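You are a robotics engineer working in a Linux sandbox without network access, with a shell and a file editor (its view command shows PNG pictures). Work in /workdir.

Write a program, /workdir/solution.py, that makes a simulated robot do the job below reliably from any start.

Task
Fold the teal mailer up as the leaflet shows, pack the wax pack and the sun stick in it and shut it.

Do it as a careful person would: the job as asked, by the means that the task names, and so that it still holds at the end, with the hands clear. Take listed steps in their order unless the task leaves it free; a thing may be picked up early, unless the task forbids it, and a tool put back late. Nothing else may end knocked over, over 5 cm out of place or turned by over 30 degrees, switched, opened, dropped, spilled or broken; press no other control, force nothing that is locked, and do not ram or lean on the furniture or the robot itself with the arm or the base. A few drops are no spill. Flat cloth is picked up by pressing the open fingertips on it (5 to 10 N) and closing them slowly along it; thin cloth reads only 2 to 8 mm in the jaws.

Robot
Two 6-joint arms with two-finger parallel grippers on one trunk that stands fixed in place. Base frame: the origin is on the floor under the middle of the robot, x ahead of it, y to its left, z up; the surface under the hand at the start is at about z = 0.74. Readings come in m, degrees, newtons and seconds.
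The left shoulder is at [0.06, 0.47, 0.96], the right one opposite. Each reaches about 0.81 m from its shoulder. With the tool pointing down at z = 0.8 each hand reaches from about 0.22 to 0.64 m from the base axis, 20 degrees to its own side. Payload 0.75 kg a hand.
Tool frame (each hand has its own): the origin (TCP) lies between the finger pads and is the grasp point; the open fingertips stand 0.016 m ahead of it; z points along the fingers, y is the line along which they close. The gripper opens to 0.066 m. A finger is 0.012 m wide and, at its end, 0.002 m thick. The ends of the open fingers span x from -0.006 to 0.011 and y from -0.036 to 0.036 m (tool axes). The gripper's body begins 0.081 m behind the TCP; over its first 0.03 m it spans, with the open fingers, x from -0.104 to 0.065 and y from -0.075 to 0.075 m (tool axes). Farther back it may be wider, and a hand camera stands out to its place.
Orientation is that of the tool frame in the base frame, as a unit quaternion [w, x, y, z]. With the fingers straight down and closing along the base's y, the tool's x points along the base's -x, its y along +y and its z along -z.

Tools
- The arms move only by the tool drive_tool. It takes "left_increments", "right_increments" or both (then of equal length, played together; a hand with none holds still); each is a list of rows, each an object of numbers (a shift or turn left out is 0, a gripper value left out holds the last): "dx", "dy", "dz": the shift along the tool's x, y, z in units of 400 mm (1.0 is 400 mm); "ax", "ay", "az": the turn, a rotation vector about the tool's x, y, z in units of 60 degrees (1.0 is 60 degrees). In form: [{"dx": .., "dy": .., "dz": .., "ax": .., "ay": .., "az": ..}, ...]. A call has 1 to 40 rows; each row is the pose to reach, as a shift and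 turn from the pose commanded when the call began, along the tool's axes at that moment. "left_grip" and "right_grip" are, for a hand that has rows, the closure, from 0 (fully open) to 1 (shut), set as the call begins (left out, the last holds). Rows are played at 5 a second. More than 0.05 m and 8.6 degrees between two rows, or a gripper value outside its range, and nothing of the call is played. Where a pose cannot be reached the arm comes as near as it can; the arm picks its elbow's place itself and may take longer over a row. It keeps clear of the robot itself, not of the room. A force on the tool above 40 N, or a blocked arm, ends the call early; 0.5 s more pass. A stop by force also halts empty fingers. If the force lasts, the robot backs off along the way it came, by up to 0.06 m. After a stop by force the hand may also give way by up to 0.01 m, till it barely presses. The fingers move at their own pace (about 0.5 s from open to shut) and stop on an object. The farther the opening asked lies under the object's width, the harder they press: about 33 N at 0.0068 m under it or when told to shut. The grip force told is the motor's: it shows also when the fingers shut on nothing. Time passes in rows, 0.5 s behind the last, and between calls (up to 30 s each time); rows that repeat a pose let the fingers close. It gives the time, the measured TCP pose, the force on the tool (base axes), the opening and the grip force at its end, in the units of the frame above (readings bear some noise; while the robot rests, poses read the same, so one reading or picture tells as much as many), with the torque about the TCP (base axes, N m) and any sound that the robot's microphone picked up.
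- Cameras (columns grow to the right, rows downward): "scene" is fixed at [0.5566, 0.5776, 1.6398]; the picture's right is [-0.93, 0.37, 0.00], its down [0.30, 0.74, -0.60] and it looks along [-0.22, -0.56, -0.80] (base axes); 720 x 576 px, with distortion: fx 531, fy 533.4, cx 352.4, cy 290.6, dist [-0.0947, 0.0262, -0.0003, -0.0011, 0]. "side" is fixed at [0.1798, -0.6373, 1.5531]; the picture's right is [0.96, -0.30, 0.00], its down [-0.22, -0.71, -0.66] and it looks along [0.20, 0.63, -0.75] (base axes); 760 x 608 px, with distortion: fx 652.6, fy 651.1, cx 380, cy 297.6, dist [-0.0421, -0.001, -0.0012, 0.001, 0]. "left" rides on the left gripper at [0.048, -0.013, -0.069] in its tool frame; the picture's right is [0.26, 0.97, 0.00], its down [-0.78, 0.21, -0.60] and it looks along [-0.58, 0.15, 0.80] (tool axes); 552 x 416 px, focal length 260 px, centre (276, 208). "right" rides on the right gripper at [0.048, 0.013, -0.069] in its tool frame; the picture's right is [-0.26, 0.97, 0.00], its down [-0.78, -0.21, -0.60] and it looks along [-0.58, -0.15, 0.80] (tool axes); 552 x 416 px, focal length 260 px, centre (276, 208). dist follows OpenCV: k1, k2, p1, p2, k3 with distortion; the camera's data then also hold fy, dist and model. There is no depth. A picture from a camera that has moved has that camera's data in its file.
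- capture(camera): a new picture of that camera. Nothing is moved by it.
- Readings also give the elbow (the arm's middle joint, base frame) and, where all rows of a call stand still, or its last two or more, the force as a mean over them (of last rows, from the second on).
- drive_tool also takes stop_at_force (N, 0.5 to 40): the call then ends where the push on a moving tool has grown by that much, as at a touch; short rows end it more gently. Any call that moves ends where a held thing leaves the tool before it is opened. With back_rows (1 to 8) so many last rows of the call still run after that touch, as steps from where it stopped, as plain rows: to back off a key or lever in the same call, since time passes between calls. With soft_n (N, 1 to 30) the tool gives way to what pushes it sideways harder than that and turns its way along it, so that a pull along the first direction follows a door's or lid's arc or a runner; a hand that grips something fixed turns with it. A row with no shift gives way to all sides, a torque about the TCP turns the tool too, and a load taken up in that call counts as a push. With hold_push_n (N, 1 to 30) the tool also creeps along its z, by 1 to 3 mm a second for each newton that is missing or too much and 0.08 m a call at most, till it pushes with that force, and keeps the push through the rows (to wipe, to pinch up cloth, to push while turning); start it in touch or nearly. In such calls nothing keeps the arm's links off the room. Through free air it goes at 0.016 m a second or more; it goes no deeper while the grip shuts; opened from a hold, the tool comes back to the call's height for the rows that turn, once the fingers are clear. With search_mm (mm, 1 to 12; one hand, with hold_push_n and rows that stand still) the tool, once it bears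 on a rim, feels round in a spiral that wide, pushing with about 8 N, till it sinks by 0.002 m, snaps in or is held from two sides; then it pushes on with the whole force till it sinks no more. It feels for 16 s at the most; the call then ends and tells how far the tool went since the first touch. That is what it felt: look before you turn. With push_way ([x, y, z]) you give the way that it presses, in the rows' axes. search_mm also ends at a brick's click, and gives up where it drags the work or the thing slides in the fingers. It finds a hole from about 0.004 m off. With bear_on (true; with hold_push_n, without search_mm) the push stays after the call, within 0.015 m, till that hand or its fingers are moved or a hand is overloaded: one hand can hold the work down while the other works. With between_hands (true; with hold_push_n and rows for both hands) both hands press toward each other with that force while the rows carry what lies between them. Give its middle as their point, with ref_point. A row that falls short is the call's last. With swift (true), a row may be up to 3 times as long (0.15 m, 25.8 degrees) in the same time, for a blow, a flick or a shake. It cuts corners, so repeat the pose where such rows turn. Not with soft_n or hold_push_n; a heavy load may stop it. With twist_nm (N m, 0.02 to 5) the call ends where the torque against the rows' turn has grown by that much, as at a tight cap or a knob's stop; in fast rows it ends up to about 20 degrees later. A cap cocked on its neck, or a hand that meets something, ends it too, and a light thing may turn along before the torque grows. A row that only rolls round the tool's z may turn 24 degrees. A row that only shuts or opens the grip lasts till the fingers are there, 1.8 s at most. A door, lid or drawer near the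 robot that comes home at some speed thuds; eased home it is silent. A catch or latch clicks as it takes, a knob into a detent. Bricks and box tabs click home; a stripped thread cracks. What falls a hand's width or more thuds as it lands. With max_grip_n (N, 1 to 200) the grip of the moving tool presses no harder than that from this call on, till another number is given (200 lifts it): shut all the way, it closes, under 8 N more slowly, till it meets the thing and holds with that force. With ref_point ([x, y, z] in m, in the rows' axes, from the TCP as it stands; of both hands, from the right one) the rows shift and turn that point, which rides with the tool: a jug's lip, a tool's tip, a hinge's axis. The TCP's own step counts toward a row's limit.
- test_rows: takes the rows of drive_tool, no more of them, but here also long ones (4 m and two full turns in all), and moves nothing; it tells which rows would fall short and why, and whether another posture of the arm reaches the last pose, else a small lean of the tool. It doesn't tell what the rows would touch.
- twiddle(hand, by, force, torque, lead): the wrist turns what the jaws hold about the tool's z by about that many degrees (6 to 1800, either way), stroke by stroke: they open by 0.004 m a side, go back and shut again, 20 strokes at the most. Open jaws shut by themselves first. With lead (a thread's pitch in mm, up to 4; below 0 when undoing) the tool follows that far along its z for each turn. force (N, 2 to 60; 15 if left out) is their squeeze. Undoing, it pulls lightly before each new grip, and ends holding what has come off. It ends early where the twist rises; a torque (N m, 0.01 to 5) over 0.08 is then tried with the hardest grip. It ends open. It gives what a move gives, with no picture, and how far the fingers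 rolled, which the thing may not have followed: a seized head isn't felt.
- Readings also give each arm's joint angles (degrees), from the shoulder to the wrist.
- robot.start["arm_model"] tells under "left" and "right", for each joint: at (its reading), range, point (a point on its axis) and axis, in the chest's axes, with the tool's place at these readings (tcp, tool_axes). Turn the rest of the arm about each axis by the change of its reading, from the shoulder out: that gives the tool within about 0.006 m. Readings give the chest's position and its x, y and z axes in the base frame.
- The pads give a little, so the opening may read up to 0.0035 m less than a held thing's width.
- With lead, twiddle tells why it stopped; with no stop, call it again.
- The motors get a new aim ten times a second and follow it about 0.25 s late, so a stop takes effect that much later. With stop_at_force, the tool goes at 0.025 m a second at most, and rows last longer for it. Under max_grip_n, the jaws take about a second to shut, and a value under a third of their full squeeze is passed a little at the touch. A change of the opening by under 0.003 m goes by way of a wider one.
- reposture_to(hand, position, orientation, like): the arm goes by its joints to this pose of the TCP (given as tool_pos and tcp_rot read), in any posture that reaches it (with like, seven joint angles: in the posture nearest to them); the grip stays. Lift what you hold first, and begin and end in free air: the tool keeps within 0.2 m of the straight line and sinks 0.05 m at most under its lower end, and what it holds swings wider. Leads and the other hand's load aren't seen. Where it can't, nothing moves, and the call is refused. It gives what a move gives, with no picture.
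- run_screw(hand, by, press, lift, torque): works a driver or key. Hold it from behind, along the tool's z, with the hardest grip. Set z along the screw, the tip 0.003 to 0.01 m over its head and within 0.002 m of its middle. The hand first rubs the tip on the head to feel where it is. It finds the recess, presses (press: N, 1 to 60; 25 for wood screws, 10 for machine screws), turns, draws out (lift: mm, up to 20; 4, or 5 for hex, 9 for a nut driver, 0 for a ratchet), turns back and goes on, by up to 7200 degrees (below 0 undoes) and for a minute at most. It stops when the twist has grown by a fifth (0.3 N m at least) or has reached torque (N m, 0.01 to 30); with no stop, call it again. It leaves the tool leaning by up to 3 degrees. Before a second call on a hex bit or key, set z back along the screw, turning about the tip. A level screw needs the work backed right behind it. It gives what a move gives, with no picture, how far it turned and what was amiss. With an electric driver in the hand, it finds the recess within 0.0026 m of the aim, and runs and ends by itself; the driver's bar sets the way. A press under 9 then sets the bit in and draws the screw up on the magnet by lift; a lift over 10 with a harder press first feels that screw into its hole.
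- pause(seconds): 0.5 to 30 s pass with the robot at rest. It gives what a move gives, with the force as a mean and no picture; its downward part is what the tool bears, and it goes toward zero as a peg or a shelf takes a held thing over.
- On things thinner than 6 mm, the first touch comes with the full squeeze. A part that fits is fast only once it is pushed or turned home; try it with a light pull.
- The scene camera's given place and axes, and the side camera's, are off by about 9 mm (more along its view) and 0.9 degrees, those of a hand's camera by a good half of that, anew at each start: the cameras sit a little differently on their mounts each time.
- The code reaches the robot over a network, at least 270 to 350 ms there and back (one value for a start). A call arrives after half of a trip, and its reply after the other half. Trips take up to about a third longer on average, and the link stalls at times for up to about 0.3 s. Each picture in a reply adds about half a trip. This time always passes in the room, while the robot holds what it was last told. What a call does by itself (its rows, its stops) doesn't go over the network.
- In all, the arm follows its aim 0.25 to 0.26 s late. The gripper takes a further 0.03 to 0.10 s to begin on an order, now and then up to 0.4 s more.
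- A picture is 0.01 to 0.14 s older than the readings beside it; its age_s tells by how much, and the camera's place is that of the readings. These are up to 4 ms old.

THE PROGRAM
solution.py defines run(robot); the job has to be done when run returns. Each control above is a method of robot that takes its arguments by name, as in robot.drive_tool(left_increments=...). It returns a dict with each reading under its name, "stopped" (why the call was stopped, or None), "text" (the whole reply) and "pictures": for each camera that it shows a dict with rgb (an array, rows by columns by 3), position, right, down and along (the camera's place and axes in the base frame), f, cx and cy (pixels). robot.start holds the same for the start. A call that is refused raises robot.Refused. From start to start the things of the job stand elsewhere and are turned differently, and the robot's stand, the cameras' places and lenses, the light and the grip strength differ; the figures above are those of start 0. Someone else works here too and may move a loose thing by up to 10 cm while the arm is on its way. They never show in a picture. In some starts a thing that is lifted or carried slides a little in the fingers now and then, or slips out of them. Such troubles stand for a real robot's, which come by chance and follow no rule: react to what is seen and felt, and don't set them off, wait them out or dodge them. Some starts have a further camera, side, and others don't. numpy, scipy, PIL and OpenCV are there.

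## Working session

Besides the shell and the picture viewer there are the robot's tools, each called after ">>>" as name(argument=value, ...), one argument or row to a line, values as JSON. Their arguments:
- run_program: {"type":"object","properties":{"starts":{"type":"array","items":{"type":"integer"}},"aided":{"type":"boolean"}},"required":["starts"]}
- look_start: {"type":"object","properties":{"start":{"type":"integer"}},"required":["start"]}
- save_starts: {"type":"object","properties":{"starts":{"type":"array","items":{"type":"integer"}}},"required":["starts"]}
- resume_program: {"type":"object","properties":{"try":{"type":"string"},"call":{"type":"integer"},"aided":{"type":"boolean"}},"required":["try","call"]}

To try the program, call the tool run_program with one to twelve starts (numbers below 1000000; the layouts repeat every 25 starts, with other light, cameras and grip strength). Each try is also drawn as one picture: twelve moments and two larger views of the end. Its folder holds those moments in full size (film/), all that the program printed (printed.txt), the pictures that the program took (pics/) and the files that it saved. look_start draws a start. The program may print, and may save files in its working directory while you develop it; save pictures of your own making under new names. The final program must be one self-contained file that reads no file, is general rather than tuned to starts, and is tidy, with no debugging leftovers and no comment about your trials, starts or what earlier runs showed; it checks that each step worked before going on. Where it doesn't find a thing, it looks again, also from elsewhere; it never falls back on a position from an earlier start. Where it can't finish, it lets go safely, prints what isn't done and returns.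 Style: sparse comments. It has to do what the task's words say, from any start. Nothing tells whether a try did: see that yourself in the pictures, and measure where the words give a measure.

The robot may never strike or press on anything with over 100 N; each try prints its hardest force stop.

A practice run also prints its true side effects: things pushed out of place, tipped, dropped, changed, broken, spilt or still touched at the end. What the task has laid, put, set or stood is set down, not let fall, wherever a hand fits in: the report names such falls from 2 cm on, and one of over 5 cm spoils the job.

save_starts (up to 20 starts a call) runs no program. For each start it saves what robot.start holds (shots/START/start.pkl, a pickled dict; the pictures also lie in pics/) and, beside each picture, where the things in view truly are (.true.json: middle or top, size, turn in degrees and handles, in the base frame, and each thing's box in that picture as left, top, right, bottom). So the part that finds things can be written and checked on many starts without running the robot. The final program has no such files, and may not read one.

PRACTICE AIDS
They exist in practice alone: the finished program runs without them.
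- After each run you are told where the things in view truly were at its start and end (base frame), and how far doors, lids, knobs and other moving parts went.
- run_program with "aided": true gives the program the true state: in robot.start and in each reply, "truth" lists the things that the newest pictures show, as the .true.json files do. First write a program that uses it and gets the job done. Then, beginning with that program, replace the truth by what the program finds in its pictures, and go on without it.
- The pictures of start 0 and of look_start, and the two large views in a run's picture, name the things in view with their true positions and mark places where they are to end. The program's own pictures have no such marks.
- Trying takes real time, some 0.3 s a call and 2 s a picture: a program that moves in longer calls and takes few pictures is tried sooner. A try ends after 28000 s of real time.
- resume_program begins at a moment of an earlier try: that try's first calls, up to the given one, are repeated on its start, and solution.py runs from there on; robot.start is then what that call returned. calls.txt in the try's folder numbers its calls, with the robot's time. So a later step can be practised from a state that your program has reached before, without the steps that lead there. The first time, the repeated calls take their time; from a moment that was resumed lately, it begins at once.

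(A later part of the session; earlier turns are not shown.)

```bash
cd /workdir && ls && cat steps.py && cat x13.py && cat dev.py
```

```text
build.py
dev.py
dry.py
ik.py
load.py
log.pkl
mm.py
mm.sh
montage.py
old
pics
plot.py
runs
shots
solution.py
src
start0
steps.py
tmp
x1.py
x10.py
x11.py
x12.py
x13.py
x2.py
x3.py
x4.py
x5.py
x6.py
x7.py
x8.py
x9.py
BASE = on_table(0, 0, 0)
FLAT = (-100, 40, 0)
def yaw_of(F):
    return np.degrees(np.arctan2(F[1, 0], F[0, 0]))
def drag(rig, F, x, y, centre=45, spread=72, A=FLAT):
    c0 = place(F, [centre * MM, 0, 0])[:2] / MM; c1 = np.array([x + centre, y])
    rest_ = -yaw_of(F); strokes = max(1, np.ceil(abs(rest_) / 62)); angle = rest_ / strokes
    def spot(hand, t, z, push=0):
        a = angle * (t - (0.5 if centre else 1)); s = SIDES[hand]
        p = c0 + t * (c1 - c0) + s * spread * np.array([-sin(a), cos(a)])
        return at(BASE, hand, (p[0], s * p[1], z), A, push=(0, 0, -push))
    rig.move(*[spot(h, 0, 60) for h in HANDS], speed=150)
    rig.move(*[[spot(h, 0, 10), spot(h, 0, 5), spot(h, 0, 5, 10)] for h in HANDS], speed=60)
    rig.move(*[[spot(h, t, 5, 10) for t in np.linspace(0.2, 1, 5)] for h in HANDS], speed=40, hold=1)
    rig.move(*[[spot(h, 1, 7), spot(h, 1, 60)] for h in HANDS], speed=60)
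    if DRY: DRY[0] = on_table(x * MM, y * MM, yaw_of(F) + angle)
def hold(rig, F, hand, x, y, force=16, A=FLAT, high=40):
    rig.move(**{hand: [at(F, hand, (x, y, high), A), at(F, hand, (x, y, 9), A)]}, speed=120)
    rig.move(**{hand: [at(F, hand, (x, y, 5), A), at(F, hand, (x, y, 5), A, push=(0, 0, -force))]}, speed=30)
def let_go(rig, hand, up=40):
    T = rig.arms[hand].goal; z = np.zeros(3)
    rig.move(**{hand: [(shifted(T, 2 * MM * UP), z), (shifted(T, up * MM * UP), z)]}, speed=60)
def moment(t, length):
    return length * 0.0095 * (10 + min(t, 18 + 0.4 * t))
def wall_arc(F, hand, end, t, y, inward=0, extra=0):
    if end > 0:
        r, A = 63 + 42, (-85, np.interp(t, (0, 40), (58, 68)), np.interp(t, (10, 90), (-90, 0)))
    else:
        r, A = 47, (np.interp(t, (10, 60), (-90, -80)), np.interp(t, (10, 50), (58, 64)), -90)
    f = moment(t, 160) / r + extra; n = 2 if end > 0 else 2 + 3 * sin(t)
    return at(F, hand, (end * (49 + r * cos(t) + n * sin(t)), y, max(2.5, 1.3 + r * sin(t) - n * cos(t))), A, 33, (-end * f * sin(t), -inward, f * cos(t)))
def lift_wall(rig, F, hand, end):
    A = (-90, 58, -90); x, edge, y = (160, 126, 70) if end > 0 else (-90, 125, 84)
    rig.move(**{hand: [at(F, hand, (x, edge + 20, 20), A, 33), at(F, hand, (x, edge + 8, 3), A, 33)]}); rig.settle(hand)
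    rig.move(**{hand: [at(F, hand, (x, edge - 6, 2), A, 33), wall_arc(F, hand, end, 0, y, 1)]}, speed=30); show(rig, hand, F, 33, 'under')
    for ts in ((10, 20, 30), (45, 60, 75) if end > 0 else (45, 62)):
        rig.move(**{hand: [wall_arc(F, hand, end, t, y, 2 * (end < 0)) for t in ts]}, speed=50); show(rig, hand, F, 33, ts[-1])
    rig.move(**{hand: [wall_arc(F, hand, end, t, y, extra=-0.5) for t in ((60, 45, 28) if end > 0 else (40, 20))]}, speed=80); tell(rig, 'back', (hand, 'scene'))
def crease_wall(rig, F, hand, end):
    y = 67 if end > 0 else 62
    rig.move(**{hand: wall_arc(F, hand, end, 25 if end > 0 else 18, y)}, speed=60); show(rig, hand, F, 33, 'in')
    for ts in ((45, 60, 75), (90, 105, 120), (135, 148)):
        rig.move(**{hand: [wall_arc(F, hand, end, t, y) for t in ts]}, speed=50); show(rig, hand, F, 33, ts[-1], (hand, 'side'))
    rig.move(**{hand: wall_arc(F, hand, end, 155, y, extra=2)}, speed=40, hold=8); show(rig, hand, F, 33, 155, (hand, 'side'))
    rig.move(**{hand: [wall_arc(F, hand, end, t, y) for t in (140, 120, 100, 85, 70, 60)] + [wall_arc(F, hand, end, 60, 150)]}, speed=100); tell(rig, 'back', (hand, 'side', 'scene'))
def wall(rig, end):
    F = true_frame(rig, ('scene',))
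    rig.grip(left=66, right=0)
    x, hinge, length = (168, 72, 54) if end > 0 else (-75, 80, 45)
    hold(rig, F, 'right', x, 40, 18, (-90 if end > 0 else -105, 40, 0))
    crank(rig, F, 'left', (x, hinge), (0, 1), length, 60 if end > 0 else 40)
    checkpoint(rig, f'c{end}')
    wall2(rig, F, end)
def wall2(rig, F, end):
    let_go(rig, 'right', 15); hold(rig, F, 'right', -24, 15, 25, (-88, 27, 0), 20)
    F = true_frame(rig, ('left', 'scene'))
    lift_wall(rig, F, 'left', end)
    checkpoint(rig, f'l{end}')
def crank(rig, F, hand, hinge, way, length, top=55, A=(-90, 45, -90), width=66):
    way = np.array([*way, 0.0])
    def spot(r, z, inward=0, down=0):
        return at(F, hand, np.array([*hinge, z]) + r * way, A, -np.sign(A[2]) * width / 2, -inward * way - down * UP)
    def arc(t, r, push=0):
        return spot(r * cos(t), 1.3 + r * sin(t), push * cos(t), push * sin(t))
    rig.move(**{hand: [spot(length + 12, 40), spot(length + 7, 7)]}, speed=120); rig.settle(hand)
    rig.move(**{hand: [spot(length + 5, 0.5), spot(length + 5, 0.5, 0, 6), spot(length, 1, 10, 5), arc(0, length, 8)]}, speed=15, hold=1)
    print('edge', tipof(rig, hand, F, -np.sign(A[2]) * width / 2))
    rig.move(**{hand: [arc(t, length, 7) for t in np.linspace(10, top, 6)]}, speed=25); tell(rig, 'cranked', (hand,))
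    rig.move(**{hand: [arc(top - 10, length + 8), arc(top / 3, length + 10)]}, speed=40); tell(rig, 'released', (hand,))

def crease_front(rig):
    hand = 'left'; y = -15
    let_go(rig, 'right', 15)
    F = true_frame(rig, ('left', 'scene'))
    rig.move(left=[at(F, hand, (-92, 135, 14), (-88, 58, -90), 33), at(F, hand, (-92, 150, 60), (-88, 50, -90), 33)])
    hold(rig, F, 'right', -5, 143, 25, high=20)
    rig.grip(left=0); expect({'left': ['front']}, F=20, lfe=17)
    rig.move(left=[at(F, hand, (-90, 110, 80), (-45, 5, -45)), at(F, hand, (-112, y, 60), (0, 16, 0)), at(F, hand, (-118, y, 6), (0, 16, 0))]); rig.settle(hand)
    def arc(t, extra=0):
        f = moment(t, 160) / 50 + extra; u = np.array([-cos(t), 0, sin(t)]); n = np.array([sin(t), 0, cos(t)])
        p = np.array([-49, y, 1.3]) + (63 * u - [6, 0, 17] if t < 85 else 47 * u - 5 * n)
        return at(F, hand, p, (0, np.interp(t, (20, 90), (16, 25)), 0), push=f * n - 3 * u * (t < 65))
    for ts in ((20, 35, 48, 60), (75, 90, 105, 120), (135, 146)):
        rig.move(left=[arc(t) for t in ts], speed=40); show(rig, hand, F, 0, ts[-1], (hand, 'side'))
    rig.move(left=arc(148, 4), speed=40, hold=8); show(rig, hand, F, 0, 150, (hand, 'side'))
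    rig.move(left=[arc(t, -2) for t in (135, 115, 95, 75, 66)] + [at(F, hand, (-90, y, 90), (0, 16, 0))], speed=80); tell(rig, 'back', (hand, 'side', 'scene'))
    let_go(rig, 'right', 40)
IN = (0, 10, 180)
def fold_ear(rig, F, hand, end, t):
    u, n = np.array([end * cos(t), 0, sin(t)]), np.array([-end * sin(t), 0, cos(t)])
    def spot(inside, y, e=0, push=(0, 0, 0), r=17):
        A = (-90 + end * np.interp(e, (20, 80, 150), (-8, 0, 20)), 50, -end * np.interp(e, (20, 80), (102, 90)))
        return at(F, hand, np.array([end * 49, y, 1.3]) + r * u + inside * n, A, 0, push)
    def arc(e, s=33):
        return spot(s * sin(e) - 1.3 * cos(e) - 5 * np.tanh(3 * cos(e)), 80 + s * cos(e) + 1.3 * sin(e), e, moment(e, 58) / s * (cos(e) * n - [0, sin(e), 0]))
    rig.move(**{hand: spot(10, 190, 50, r=90)}, spin=45)
    expect({hand: ['ear']})
    rig.move(**{hand: [spot(-22, 150, r=25), spot(-22, 115)]}); rig.settle(hand, within=2)
    for es in ((0, 20, 45, 70, 95), (120, 145, 162, 176)):
        rig.move(**{hand: [arc(e) for e in es]}, speed=40); show(rig, hand, F, 0, es[-1], (hand, OTHER[hand]))
    rig.move(**{hand: [arc(e) for e in (150, 120, 90)] + [spot(30, 150, 50, r=25), spot(20, 190, 50, r=90)]}, speed=80); tell(rig, 'out', (hand, 'scene'))
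def hold_inside(rig, F, hand, force=22):
    rig.move(**{hand: at(F, hand, (-40, 200, 110), (-30, 10, 120))}, spin=45)
    rig.move(**{hand: at(F, hand, (-10, 120, 85), IN)}, spin=45)
    hold(rig, F, hand, -3, 40, force, IN, 80)
def leave_inside(rig, F, hand):
    let_go(rig, hand, 80)
    rig.move(**{hand: at(F, hand, (-20, 200, 100), IN)})
def fold_ears(rig, hand):
    F, K = state(rig, 'scene', 'side'); other = OTHER[hand]
    rig.move(**{hand: at(F, hand, (-30, 200, 100), (-90, 40, -90))}, spin=45)
    hold_inside(rig, F, other)
    for end in (1, -1):
        F, K = state(rig, hand, 'scene')
        fold_ear(rig, F, hand, end, K['B' if end > 0 else 'F'])
        expect(**{hand[0] + ('be' if end > 0 else 'fe'): 90})
    leave_inside(rig, F, other)
def run(robot):
    rig, _ = restore(robot)
    F, K = state(rig)
    rig.move(left=at(F, 'left', (-80, 130, 110), (-40, 5, 0)))
    fold_ears(rig, 'left')
    checkpoint(rig, 'e1')
    fold_ears(rig, 'right')
    checkpoint(rig, 'e2')
# ---- development only ----
import pickle, base64, zlib, time
np.set_printoptions(precision=1, suppress=True, linewidth=170)
SHORT = {'front wall': 'F', 'back wall': 'B', 'lid': 'Lid', 'tuck flap': 'Tk'}
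for _h in HANDS:
    for _n, _k in (('front ear', 'fe'), ('back ear', 'be'), ('outer wall', 'o'), ('wall top', 't'), ('inner wall', 'i'), ('lid wing', 'w')):
        SHORT[_h + ' ' + _n] = _h[0] + _k
class Spy:
    def __init__(s, robot, calls=0):
        s.robot = robot; s.start = robot.start; s.Refused = robot.Refused; s.calls = calls; s.truth = robot.start.get('truth'); s.last = None
    def __getattr__(s, name):
        def call(**kw):
            r = getattr(s.robot, name)(**kw); s.calls += 1
            if r.get('truth') and name == 'capture': s.truth = r['truth']
            if name != 'capture': s.last = r
            return r
        return call
def true_state(rig, cams=('scene',)):
    T = {}
    for c in cams:
        rig.look(c)
        for t in rig.robot.truth or []: T[t['name']] = t
    return T
def tell(rig, tag='', cams=('scene',)):
    T = true_state(rig, cams); m = T.get('teal mailer')
    a = {SHORT[n[12:]]: t['now'] for n, t in T.items() if 'now' in t}
    print(f'[{rig.robot.calls}] {tag}:', ' '.join(f'{k}={a[k]:.0f}' for k in SHORT.values() if k in a and abs(a[k]) > .6),
          '|', (np.array(m['centre']) * 1000, wrap(m['yaw'] + 90), m['tilt']) if m else '', '?' + ','.join(k for k in SHORT.values() if k not in a) if SHOW_HIDDEN else '')
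    return a
SHOW_HIDDEN = False
def tipof(rig, hand, frame, finger=0.0):
    return place(inv(frame) @ rig.arms[hand].now, TIP + [0, SIDES[hand] * finger * MM, 0]) / MM * [1, SIDES[hand], 1]
def checkpoint(rig, name, **extra):
    st = {k: v for k, v in rig.__dict__.items() if k not in ('robot', 'arms', 'views')}
    views = []
    for p, *rest_ in rig.views:
        views.append(({k: v for k, v in p.__dict__.items() if k != 'rgb'}, *rest_))
    pickle.dump((rig.robot.calls, st, {h: a.__dict__ for h, a in rig.arms.items()}, views, extra), open(f'ck_{name}.pkl', 'wb'))
    print('checkpoint', name, 'call', rig.robot.calls)
def restore(robot):
    calls, st, arms, views, extra = pickle.loads(zlib.decompress(base64.b64decode(STATE)))
    rig = Rig.__new__(Rig); rig.__dict__.update(st); rig.robot = Spy(robot, calls); rig.arms = {}; rig.views = []
    for h, d in arms.items():
        rig.arms[h] = Arm.__new__(Arm); rig.arms[h].__dict__.update({'push': np.zeros(3), **d})
    for d, *rest_ in views:
        p = Picture.__new__(Picture); p.__dict__.update(d); rig.views.append((p, *rest_))
    return rig, extra

def true_frame(rig, cams=('scene',)):
    m = true_state(rig, cams)['teal mailer']
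    return on_table(m['centre'][0], m['centre'][1], m['yaw'] + 90)
DRY = None
def show(rig, hand, F, finger=0.0, tag='', cams=None):
    a = rig.arms[hand]; s = [1, SIDES[hand], 1]
    goal = place(inv(F) @ a.goal, TIP + [0, SIDES[hand] * finger * MM, 0]) / MM * s
    print('   tip', tipof(rig, hand, F, finger), 'miss', tipof(rig, hand, F, finger) - goal, 'f', np.round(a.force @ F[:3, :3] * s))
    o = rig.arms[OTHER[hand]]
    if np.any(o.push) and 0: print('      holder', tipof(rig, o.hand, F), 'f', np.round(o.force), 'lag', np.degrees(o.command - o.q))
    if tag != '': tell(rig, tag, cams or (hand,))
def expect(*a, **k): pass
KNOWN = {}
def state(rig, *cams):
    T = true_state(rig, cams or ('scene',)); m = T.get('teal mailer')
    KNOWN.update({SHORT[n[12:]]: t['now'] for n, t in T.items() if 'now' in t})
    if m: KNOWN['frame'] = on_table(m['centre'][0], m['centre'][1], m['yaw'] + 90)
    return KNOWN['frame'], KNOWN
```

```bash
cd /workdir && cat src/a_math.py src/b_card.py src/d_rig.py src/e_survey.py
```

```text
"""Folds the teal mailer, packs the wax pack and the sun stick in it and shuts it."""
import cv2
import numpy as np
from scipy.optimize import least_squares
from scipy.spatial.transform import Rotation

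MM = 0.001
TABLE = 0.74
HANDS = ('left', 'right')
SIDES = {'left': 1, 'right': -1}
OTHER = {'left': 'right', 'right': 'left'}
UP = np.array([0.0, 0.0, 1.0])
inv = np.linalg.inv


class Trouble(Exception):
    pass


def unit(v):
    v = np.asarray(v, float)
    return v / np.linalg.norm(v)


def sin(a):
    return np.sin(np.radians(a))


def cos(a):
    return np.cos(np.radians(a))


def wrap(a):
    return (a + 180) % 360 - 180


def turn(v):
    return cv2.Rodrigues(np.array(v, float))[0]


def turn_of(R):
    return Rotation.from_matrix(R).as_rotvec()


def pose(p, R):
    T = np.eye(4)
    T[:3, :3], T[:3, 3] = R, p
    return T


def about(point, rotvec):
    R = turn(rotvec)
    return pose(point - R @ point, R)


def nudge(v):
    return pose(v[:3], turn(v[3:6]))


def twist(T):
    return np.r_[T[:3, 3], turn_of(T[:3, :3])]


def on_table(x, y, yaw):
    return pose([x, y, TABLE], turn(UP * np.radians(yaw)))


def place(T, P):
    return np.asarray(P) @ T[:3, :3].T + T[:3, 3]


def shifted(T, d):
    return pose(T[:3, 3] + d, T[:3, :3])


def aim(z, y):
    z = unit(z)
    x = unit(np.cross(y, z))
    return np.column_stack([x, np.cross(z, x), z])


def between(A, B, t):
    R = A[:3, :3] @ turn(t * turn_of(A[:3, :3].T @ B[:3, :3]))
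    return pose(A[:3, 3] + t * (B[:3, 3] - A[:3, 3]), R)


def gap(A, B):
    v = twist(inv(A) @ B)
    return np.linalg.norm(v[:3]), np.degrees(np.linalg.norm(v[3:]))


# The mailer's frame: x toward the lid, y along the floor's long side, z up from the table.
CARD = 2.6
WALL = 63.0


def mirrored(half):
    return half + [(x, -y) for x, y in half[::-1]]


def die_cut():
    """name: (parent, hinge point, hinge axis, outline), parents first."""
    cut = {
        'floor': (None, (0, 0), (0, 1), mirrored([(49, 83.2), (-49, 83.2)])),
        'front': ('floor', (-49, 0), (0, 1),
                  mirrored([(-49, 80), (-112, 80), (-112, 11.3), (-106.3, 9), (-102.3, 3)])),
        'back': ('floor', (49, 0), (0, -1), mirrored([(112, 80), (49, 80)])),
        'lid': ('back', (112, 0), (0, -1), mirrored([(206.5, 72), (112, 72)])),
        'tuck': ('lid', (206.5, 0), (0, -1),
                 mirrored([(263.8, 44), (262.2, 53), (257.5, 60.7), (251, 65.3), (245, 67), (206.5, 67.3)])),
    }
    ear = [(109.9, 80), (108.5, 101), (95, 125), (55.5, 125), (52, 121.5), (52, 80)]
    side = {
        'outer': ('floor', 83.2, [(49.5, 83.2), (49.5, 146.4), (-49.5, 146.4), (-49.5, 83.2)]),
        'top': ('outer', 146.4, [(46, 146.4), (46, 153.2), (-46, 153.2), (-46, 146.4)]),
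        'inner': ('top', 153.2, [(45.7, 153.2), (42.7, 213.7), (-42.7, 213.7), (-45.7, 153.2)]),
        'front ear': ('front', 80, [(-x, y) for x, y in ear[::-1]]),
        'back ear': ('back', 80, ear),
        'wing': ('lid', 72, [(200, 72), (180, 126), (156, 126), (142.8, 117), (132.8, 108),
                             (125.3, 99.5), (118.8, 88.5), (112.5, 72)]),
    }
    for hand, s in SIDES.items():
        for name, (parent, y, outline) in side.items():
            cut[f'{hand} {name}'] = (f'{hand} {parent}' if parent in side else parent, (0, s * y), (s, 0),
                                     [(u, s * v) for u, v in outline[::s]])
    return {name: (parent, np.r_[point, CARD / 2] * MM, np.r_[axis, 0.0],
                   np.array([(x, y, CARD / 2) for x, y in outline]) * MM)
            for name, (parent, point, axis, outline) in cut.items()}


PANELS = die_cut()


def panel_poses(folds):
    T = {None: np.eye(4)}
    for name, (parent, point, axis, _) in PANELS.items():
        T[name] = T[parent] @ about(point, axis * np.radians(folds.get(name, 0.0)))
    return T


def flat_mask(x, y):
    """The flat blank drawn on the grid with these coordinates."""
    mask = np.zeros((len(y), len(x)), np.uint8)
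    for *_, outline in PANELS.values():
        px = (outline[:, :2] - [x[0], y[0]]) / (x[1] - x[0])
        cv2.fillPoly(mask, [np.int32(np.round(px * 16))], 1, shift=4)
    return mask


def rim_samples(step=4 * MM):
    """Points along every panel's border: panel, point, outward normal, and whether it is a cut edge."""
    x, y = np.arange(-0.15, 0.3, MM / 2), np.arange(-0.25, 0.25, MM / 2)
    mask = flat_mask(x, y)
    found = []
    for name, (*_, outline) in PANELS.items():
        for a, b in zip(outline, np.roll(outline, -1, 0)):
            length = np.linalg.norm(b - a)
            count = int((length - 2 * MM) / step)
            normal = np.cross(unit(b - a), UP)
            for i in range(count):
                p = a + unit(b - a) * (1.5 * MM + (length - 3 * MM) * (i + 0.5) / count)
                col, row = np.int32(((p + 4.5 * MM * normal)[:2] - [x[0], y[0]]) / (MM / 2))
                found.append((name, p, normal, not mask[row, col]))
    return [np.array(column) for column in zip(*found)]


RIM_PANEL, RIM_POINT, RIM_NORMAL, RIM_CUT = rim_samples()


TIP = np.array([3.7, 0.0, 17.0]) * MM
FULL_WIDTH = 0.066
PLAY = np.radians([0.35, 0.65, 0.46, 0.18, 0.13, 0.3])
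STIFFNESS = np.array([85, 260, 260, 55, 80, 30])
TURNING = [0, 1, 3, 4, 5, 6]


def read_pose(reply, hand):
    w, x, y, z = reply[hand + '_tcp_rot']
    return pose(reply[hand + '_tool_pos'], Rotation.from_quat([x, y, z, w]).as_matrix())


class Arm:
    """Kinematics of one arm as it is read, and the errors between that and the truth."""
    # Joint zeros, the arm's footing, the camera on the hand.
    SPREAD = np.r_[0.02, 0.01, 0.01, 0.05, 0.05, 0.05, 0.008, 0.005, 0.002, [0.006] * 3, [0.004] * 3, [0.006] * 3]

    def __init__(self, start, hand):
        model = start['arm_model'][hand]
        chest = pose(start['chest position'], np.array(start['chest axes']).T)
        self.hand = hand
        self.zero = np.radians(model['at'])[TURNING]
        self.range = np.radians(model['range'])[TURNING]
        self.points = place(chest, np.array(model['point'])[TURNING])
        self.axes = np.array([chest[:3, :3] @ unit(model['axis'][j]) for j in TURNING])
        self.home = chest @ pose(model['tcp'], turn(turn_of(np.array(model['tool_axes']).T)))
        self.mount = inv(read_pose(start, hand)) @ Picture(hand, start['pictures'][hand]).told
        self.errors = np.zeros(18)
        self.mount_errors = []
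        self.read(start)
        self.told = read_pose(start, hand)
        self.aimed = self.q.copy()
        self.lead = np.zeros(6)
        self.push = np.zeros(3)

    def chain(self, q):
        T, points, axes = np.eye(4), [], []
        for point, axis, angle in zip(self.points, self.axes, q - self.zero):
            points.append(place(T, point))
            axes.append(T[:3, :3] @ axis)
            T = T @ about(point, axis * angle)
        T = T @ self.home
        return T, np.vstack([np.cross(axes, place(T, TIP) - points).T, 0.2 * np.transpose(axes)])

    def footing(self, errors):
        return shifted(about(self.points[1], errors[9:12]), errors[6:9])

    def truly(self, q, errors=None):
        errors = self.errors if errors is None else errors
        return self.footing(errors) @ self.chain(q + errors[:6])[0]

    def camera(self, q, errors=None):
        errors = self.errors if errors is None else errors
        return self.truly(q, errors) @ self.mount @ nudge(errors[12:])

    def solve(self, goal, q, wrist=True):
        """Joint readings for a true pose, the wrist bent down; without `wrist`, for the fingertip's place alone."""
        goal, q = inv(self.footing(self.errors)) @ goal, q + self.errors[:6]
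        n = 6 if wrist else 3
        for _ in range(60):
            T, J = self.chain(q)
            miss = np.r_[place(goal, TIP) - place(T, TIP), 0.2 * turn_of(goal[:3, :3] @ T[:3, :3].T)][:n]
            if np.linalg.norm(miss) < 3e-5:
                break
            dq = np.linalg.solve(J[:n, :n].T @ J[:n, :n] + 2e-5 * np.eye(n), J[:n, :n].T @ miss)
            q[:n] += dq / max(1, np.abs(dq).max() / 0.3)
        if wrist and q[4] < 0:
            q[3:] = q[3] + np.pi, -q[4], q[5] + np.pi
        q = np.radians(wrap(np.degrees(q - self.errors[:6])))
        if np.linalg.norm(miss) > 2 * MM or np.any(np.abs(q - self.range.mean(1)) > np.ptp(self.range, axis=1) / 2):
            raise Trouble(f'the {self.hand} hand cannot reach {np.round(goal[:3, 3], 3)}')
        return q

    def strain(self, q, push):
        """How far the soft joints must be led for the fingertip to exert this force."""
        return self.chain(q)[1][:3].T @ push / STIFFNESS

    def read(self, reply):
        q = np.radians(reply[self.hand + '_joint angles'])[TURNING]
        T, J = self.chain(q)
        miss = np.array(reply[self.hand + '_tool_pos']) - T[:3, 3]
        self.q = q + J[:3].T @ np.linalg.solve(J[:3] @ J[:3].T + 0.004 * np.eye(3), miss)
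        self.width = reply[self.hand + '_grip_width']
        self.force = np.array(reply[self.hand + '_ft_force'])

    @property
    def now(self):
        return self.truly(self.q)

    @property
    def command(self):
        return self.aimed + self.lead + self.strain(self.aimed, self.push)

    @property
    def goal(self):
        return self.truly(self.aimed)


class Rig:
    """Moves the arms in true coordinates and takes pictures with true camera poses."""

    def __init__(self, robot):
        self.robot = robot
        self.arms = {hand: Arm(robot.start, hand) for hand in HANDS}
        self.fixed = {name: np.zeros(6) for name in ('scene', 'side') if name in robot.start['pictures']}
        self.views = []
        self.blanks = []

    def drive(self, paths, **options):
        """Plays joint paths, each joint led by its friction's play."""
        count = len(next(iter(paths.values())))
        for first in range(0, count, 40):
            for hand, path in paths.items():
                arm, rows = self.arms[hand], []
                poses = [arm.chain(q)[0] for q in path[first:first + 40]]
                for T in poses:
                    v = twist(inv(arm.told) @ T)
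                    v = np.r_[v[:3] / 0.4, np.degrees(v[3:]) / 60]
                    rows.append(dict(zip(('dx', 'dy', 'dz', 'ax', 'ay', 'az'), map(float, v))))
                options[hand + '_increments'] = rows
                arm.next = poses[-1]
            reply = self.robot.drive_tool(**options)
            for hand, arm in self.arms.items():
                arm.read(reply)
                if hand in paths:
                    arm.told = arm.next
            if reply['stopped']:
                self.stopped(reply, paths)
                return reply
        return reply

    def stopped(self, reply, paths):
        print('stopped:', reply['stopped'])
        for hand in paths:
            arm = self.arms[hand]
            arm.told, arm.aimed = read_pose(reply, hand), arm.q.copy()
            arm.lead, arm.push = np.zeros(6), np.zeros(3)

    def move(self, left=None, right=None, speed=100, spin=30, hold=0, **options):
        """Takes the tools through lists of true poses, in step, at `speed` mm/s and `spin` degrees/s.

        Each pose comes paired with the force that the fingertip is to exert there.
        """
        ways = {}
        for (hand, arm), way in zip(self.arms.items(), (left, right)):
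            if way is not None:
                ways[hand] = [(arm.goal, arm.push, arm.aimed)]
                for T, push in way if isinstance(way, list) else [way]:
                    ways[hand].append((T, push, arm.solve(T, ways[hand][-1][2])))
        legs = max(map(len, ways.values())) - 1
        ways = {hand: way + way[-1:] * (legs + 1 - len(way)) for hand, way in ways.items()}

        def rows(a, b):
            shift, angle = gap(a[0], b[0])
            swing = np.degrees(np.abs(b[2] - a[2]).max())
            times = shift / MM / speed, angle / spin, swing / spin / 1.2, np.linalg.norm(a[1] - b[1]) / 25, 0.1
            return int(np.ceil(5 * max(times) - 0.01))
        counts = [max(rows(*way[i:i + 2]) for way in ways.values()) for i in range(legs)]
        plans = {}
        for hand, way in ways.items():
            arm = self.arms[hand]
            q, lead, path = arm.aimed, arm.lead, []
            strained = q + arm.strain(q, arm.push)
            for (A, first, a), (B, second, b), count in zip(way, way[1:], counts):
                for t in np.arange(1, count + 1) / count:
                    push = first + t * (second - first)
                    q = arm.solve(between(A, B, t), a + t * (b - a), wrist=False)
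                    step = q + arm.strain(q, push) - strained
                    strained, lead = strained + step, np.clip(lead + 6 * step, -PLAY, PLAY)
                    path.append(strained + lead)
            plans[hand] = q, lead, push, path + path[-1:] * hold
        for hand, plan in plans.items():
            self.arms[hand].aimed, self.arms[hand].lead, self.arms[hand].push = plan[:3]
        return self.drive({hand: plan[3] for hand, plan in plans.items()}, **options)

    def miss(self, hand):
        arm = self.arms[hand]
        return place(arm.now, TIP) - place(arm.goal, TIP)

    def settle(self, *hands, within=1.2, tries=4):
        """In free air, corrects what friction has left of the last move."""
        for _ in range(tries):
            paths = {}
            for hand in hands:
                arm = self.arms[hand]
                if np.linalg.norm(self.miss(hand)) > within * MM:
                    J = arm.chain(arm.q)[1][:3, :3]
                    short = np.r_[np.linalg.solve(J.T @ J + 0.002 * np.eye(3), J.T @ -self.miss(hand)), 0, 0, 0]
                    lag = arm.aimed + arm.lead - arm.q
                    slack = np.where(np.abs(short) > 0.0012, np.maximum(0.85 * PLAY - lag * np.sign(short), 0), 0)
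                    arm.lead = np.clip(arm.lead + 0.8 * short + slack * np.sign(short), -2.5 * PLAY, 2.5 * PLAY)
                    paths[hand] = [arm.aimed + arm.lead]
            if not paths:
                return
            self.drive(paths)

    def grip(self, rows=3, **widths):
        options = {hand + '_grip': float(np.clip(1 - width * MM / FULL_WIDTH, 0, 1)) for hand, width in widths.items()}
        return self.drive({hand: [self.arms[hand].command] * rows for hand in widths}, **options)

    def look(self, camera):
        picture = Picture(camera, self.robot.capture(camera=camera)['pictures'][camera])
        if camera in self.arms:
            picture.joints = self.arms[camera].q.copy()
        return self.posed(picture)

    def posed(self, picture):
        if picture.camera in self.arms:
            picture.pose = self.arms[picture.camera].camera(picture.joints)
        else:
            picture.pose = picture.told @ nudge(self.fixed[picture.camera])
        return picture

    def calibrate(self):
        """Fits the arms' and cameras' errors, and the blank's places, to all views of the flat blank."""
        names = list(self.arms) + list(self.fixed)
        parts = [arm.errors for arm in self.arms.values()] + list(self.fixed.values()) + self.blanks
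        cuts = np.cumsum([len(part) for part in parts])[:-1]

        def misfit(v):
            split = np.split(v, cuts)
            errors, blanks = dict(zip(names, split)), split[len(names):]
            out = []
            for picture, lying, seen, weight in self.views:
                e = errors[picture.camera]
                if picture.camera in self.arms:
                    C = self.arms[picture.camera].camera(picture.joints, e)
                else:
                    C = picture.told @ nudge(e)
                out.append(soft(weight @ twist(inv(on_table(*blanks[lying]) @ seen) @ C), 3))
            for hand, arm in self.arms.items():
                out.append(errors[hand] / Arm.SPREAD)
                if arm.mount_errors:
                    out.append((errors[hand][12:] - np.median(arm.mount_errors, 0)) / np.repeat([0.4 * MM, 0.004], 3))
            out += [errors[name] / [0.006, 0.006, 0.012, 0.012, 0.012, 0.012] for name in self.fixed]
            return np.concatenate(out)
        scale = np.r_[np.full(cuts[len(names) - 1], 0.01), [0.01, 0.01, 1] * len(self.blanks)]
        fit = least_squares(misfit, np.concatenate(parts), x_scale=scale, max_nfev=15, ftol=1e-3)
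        split = np.split(fit.x, cuts)
        for name, errors in zip(names, split):
            if name in self.arms:
                self.arms[name].errors = errors
            else:
                self.fixed[name] = errors
        self.blanks = split[len(names):]
        return np.linalg.norm(fit.fun[:6 * len(self.views)].reshape(-1, 6), axis=1)


def pointing(heading, tilt, roll=0.0):
    """Tool axes: fingers `tilt` degrees off straight down toward `heading`; at roll 0 the jaws are level."""
    return (turn(UP * np.radians(heading)) @ turn([0, -np.radians(tilt), 0])
            @ np.diag([-1.0, 1, -1]) @ turn(UP * np.radians(roll)))


def at(frame, hand, point, angles, finger=0.0, push=(0, 0, 0)):
    """Tool pose with the fingertip at `point` (mm), and its push; given for the left hand, mirrored for the right.

    `finger` is how far (mm) along the jaws' line the tip in question stands from their middle.
    """
    s = SIDES[hand]
    R = pointing(s * angles[0], angles[1], s * angles[2])
    return (frame @ pose(np.array(point) * [1, s, 1] * MM - R @ (TIP + [0, s * finger * MM, 0]), R),
            frame[:3, :3] @ (np.array(push) * [1, s, 1]))


def rest(hand):
    return at(on_table(0, 0, 0), hand, (270, 430, 230), (0, 0, 0))


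SURVEY = (((-40, 80, 190), (0, 5, 0)), ((-70, 60, 110), (0, 25, 30)), ((-20, 110, 90), (-90, 15, 0)),
          ((0, 170, 60), (-100, 40, 0)), ((-20, 150, 70), (-100, 45, -80)), ((20, 100, 80), (-125, 30, -70)),
          ((-60, 120, 70), (-80, 15, -100)))


def note_view(rig, picture, coarse=False):
    """Adds a picture of the flat blank, as it lies now, to the calibration."""
    blank = on_table(*rig.blanks[-1])
    if coarse:
        blank = find_blank([picture], rig.blanks[-1][2])[0]
    seen, weight, count = view_of_blank(picture, blank)
    if count >= 50:
        rig.views.append((picture, len(rig.blanks) - 1, seen, weight))
    return count


def survey(rig):
    rig.grip(left=66, right=66, rows=1)
    rig.move(rest('left'), rest('right'), speed=200, spin=40)
    pictures = [rig.look(name) for name in rig.fixed]
    blank, score = find_blank(pictures[:1])
    rig.blanks.append(np.r_[blank[:2, 3], np.degrees(twist(blank)[5])])
    for picture in pictures:
        note_view(rig, picture, True)
    for hand, arm in rig.arms.items():
        for i, (point, angles) in enumerate(SURVEY):
            rig.move(**{hand: at(on_table(*rig.blanks[-1][:2], 0), hand, point, angles)}, speed=200, spin=40, hold=1)
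            picture = rig.look(hand)
            mount = camera_on_hand(picture, arm.mount, arm.width)
            if mount is not None:
                arm.mount_errors.append(mount)
            count = note_view(rig, picture, i == 0)
            misfits = rig.calibrate()
            print(hand, count, misfits[-1].round(1))
        rig.move(**{hand: rest(hand)}, speed=200, spin=40)
    print(misfits.round(1))
```

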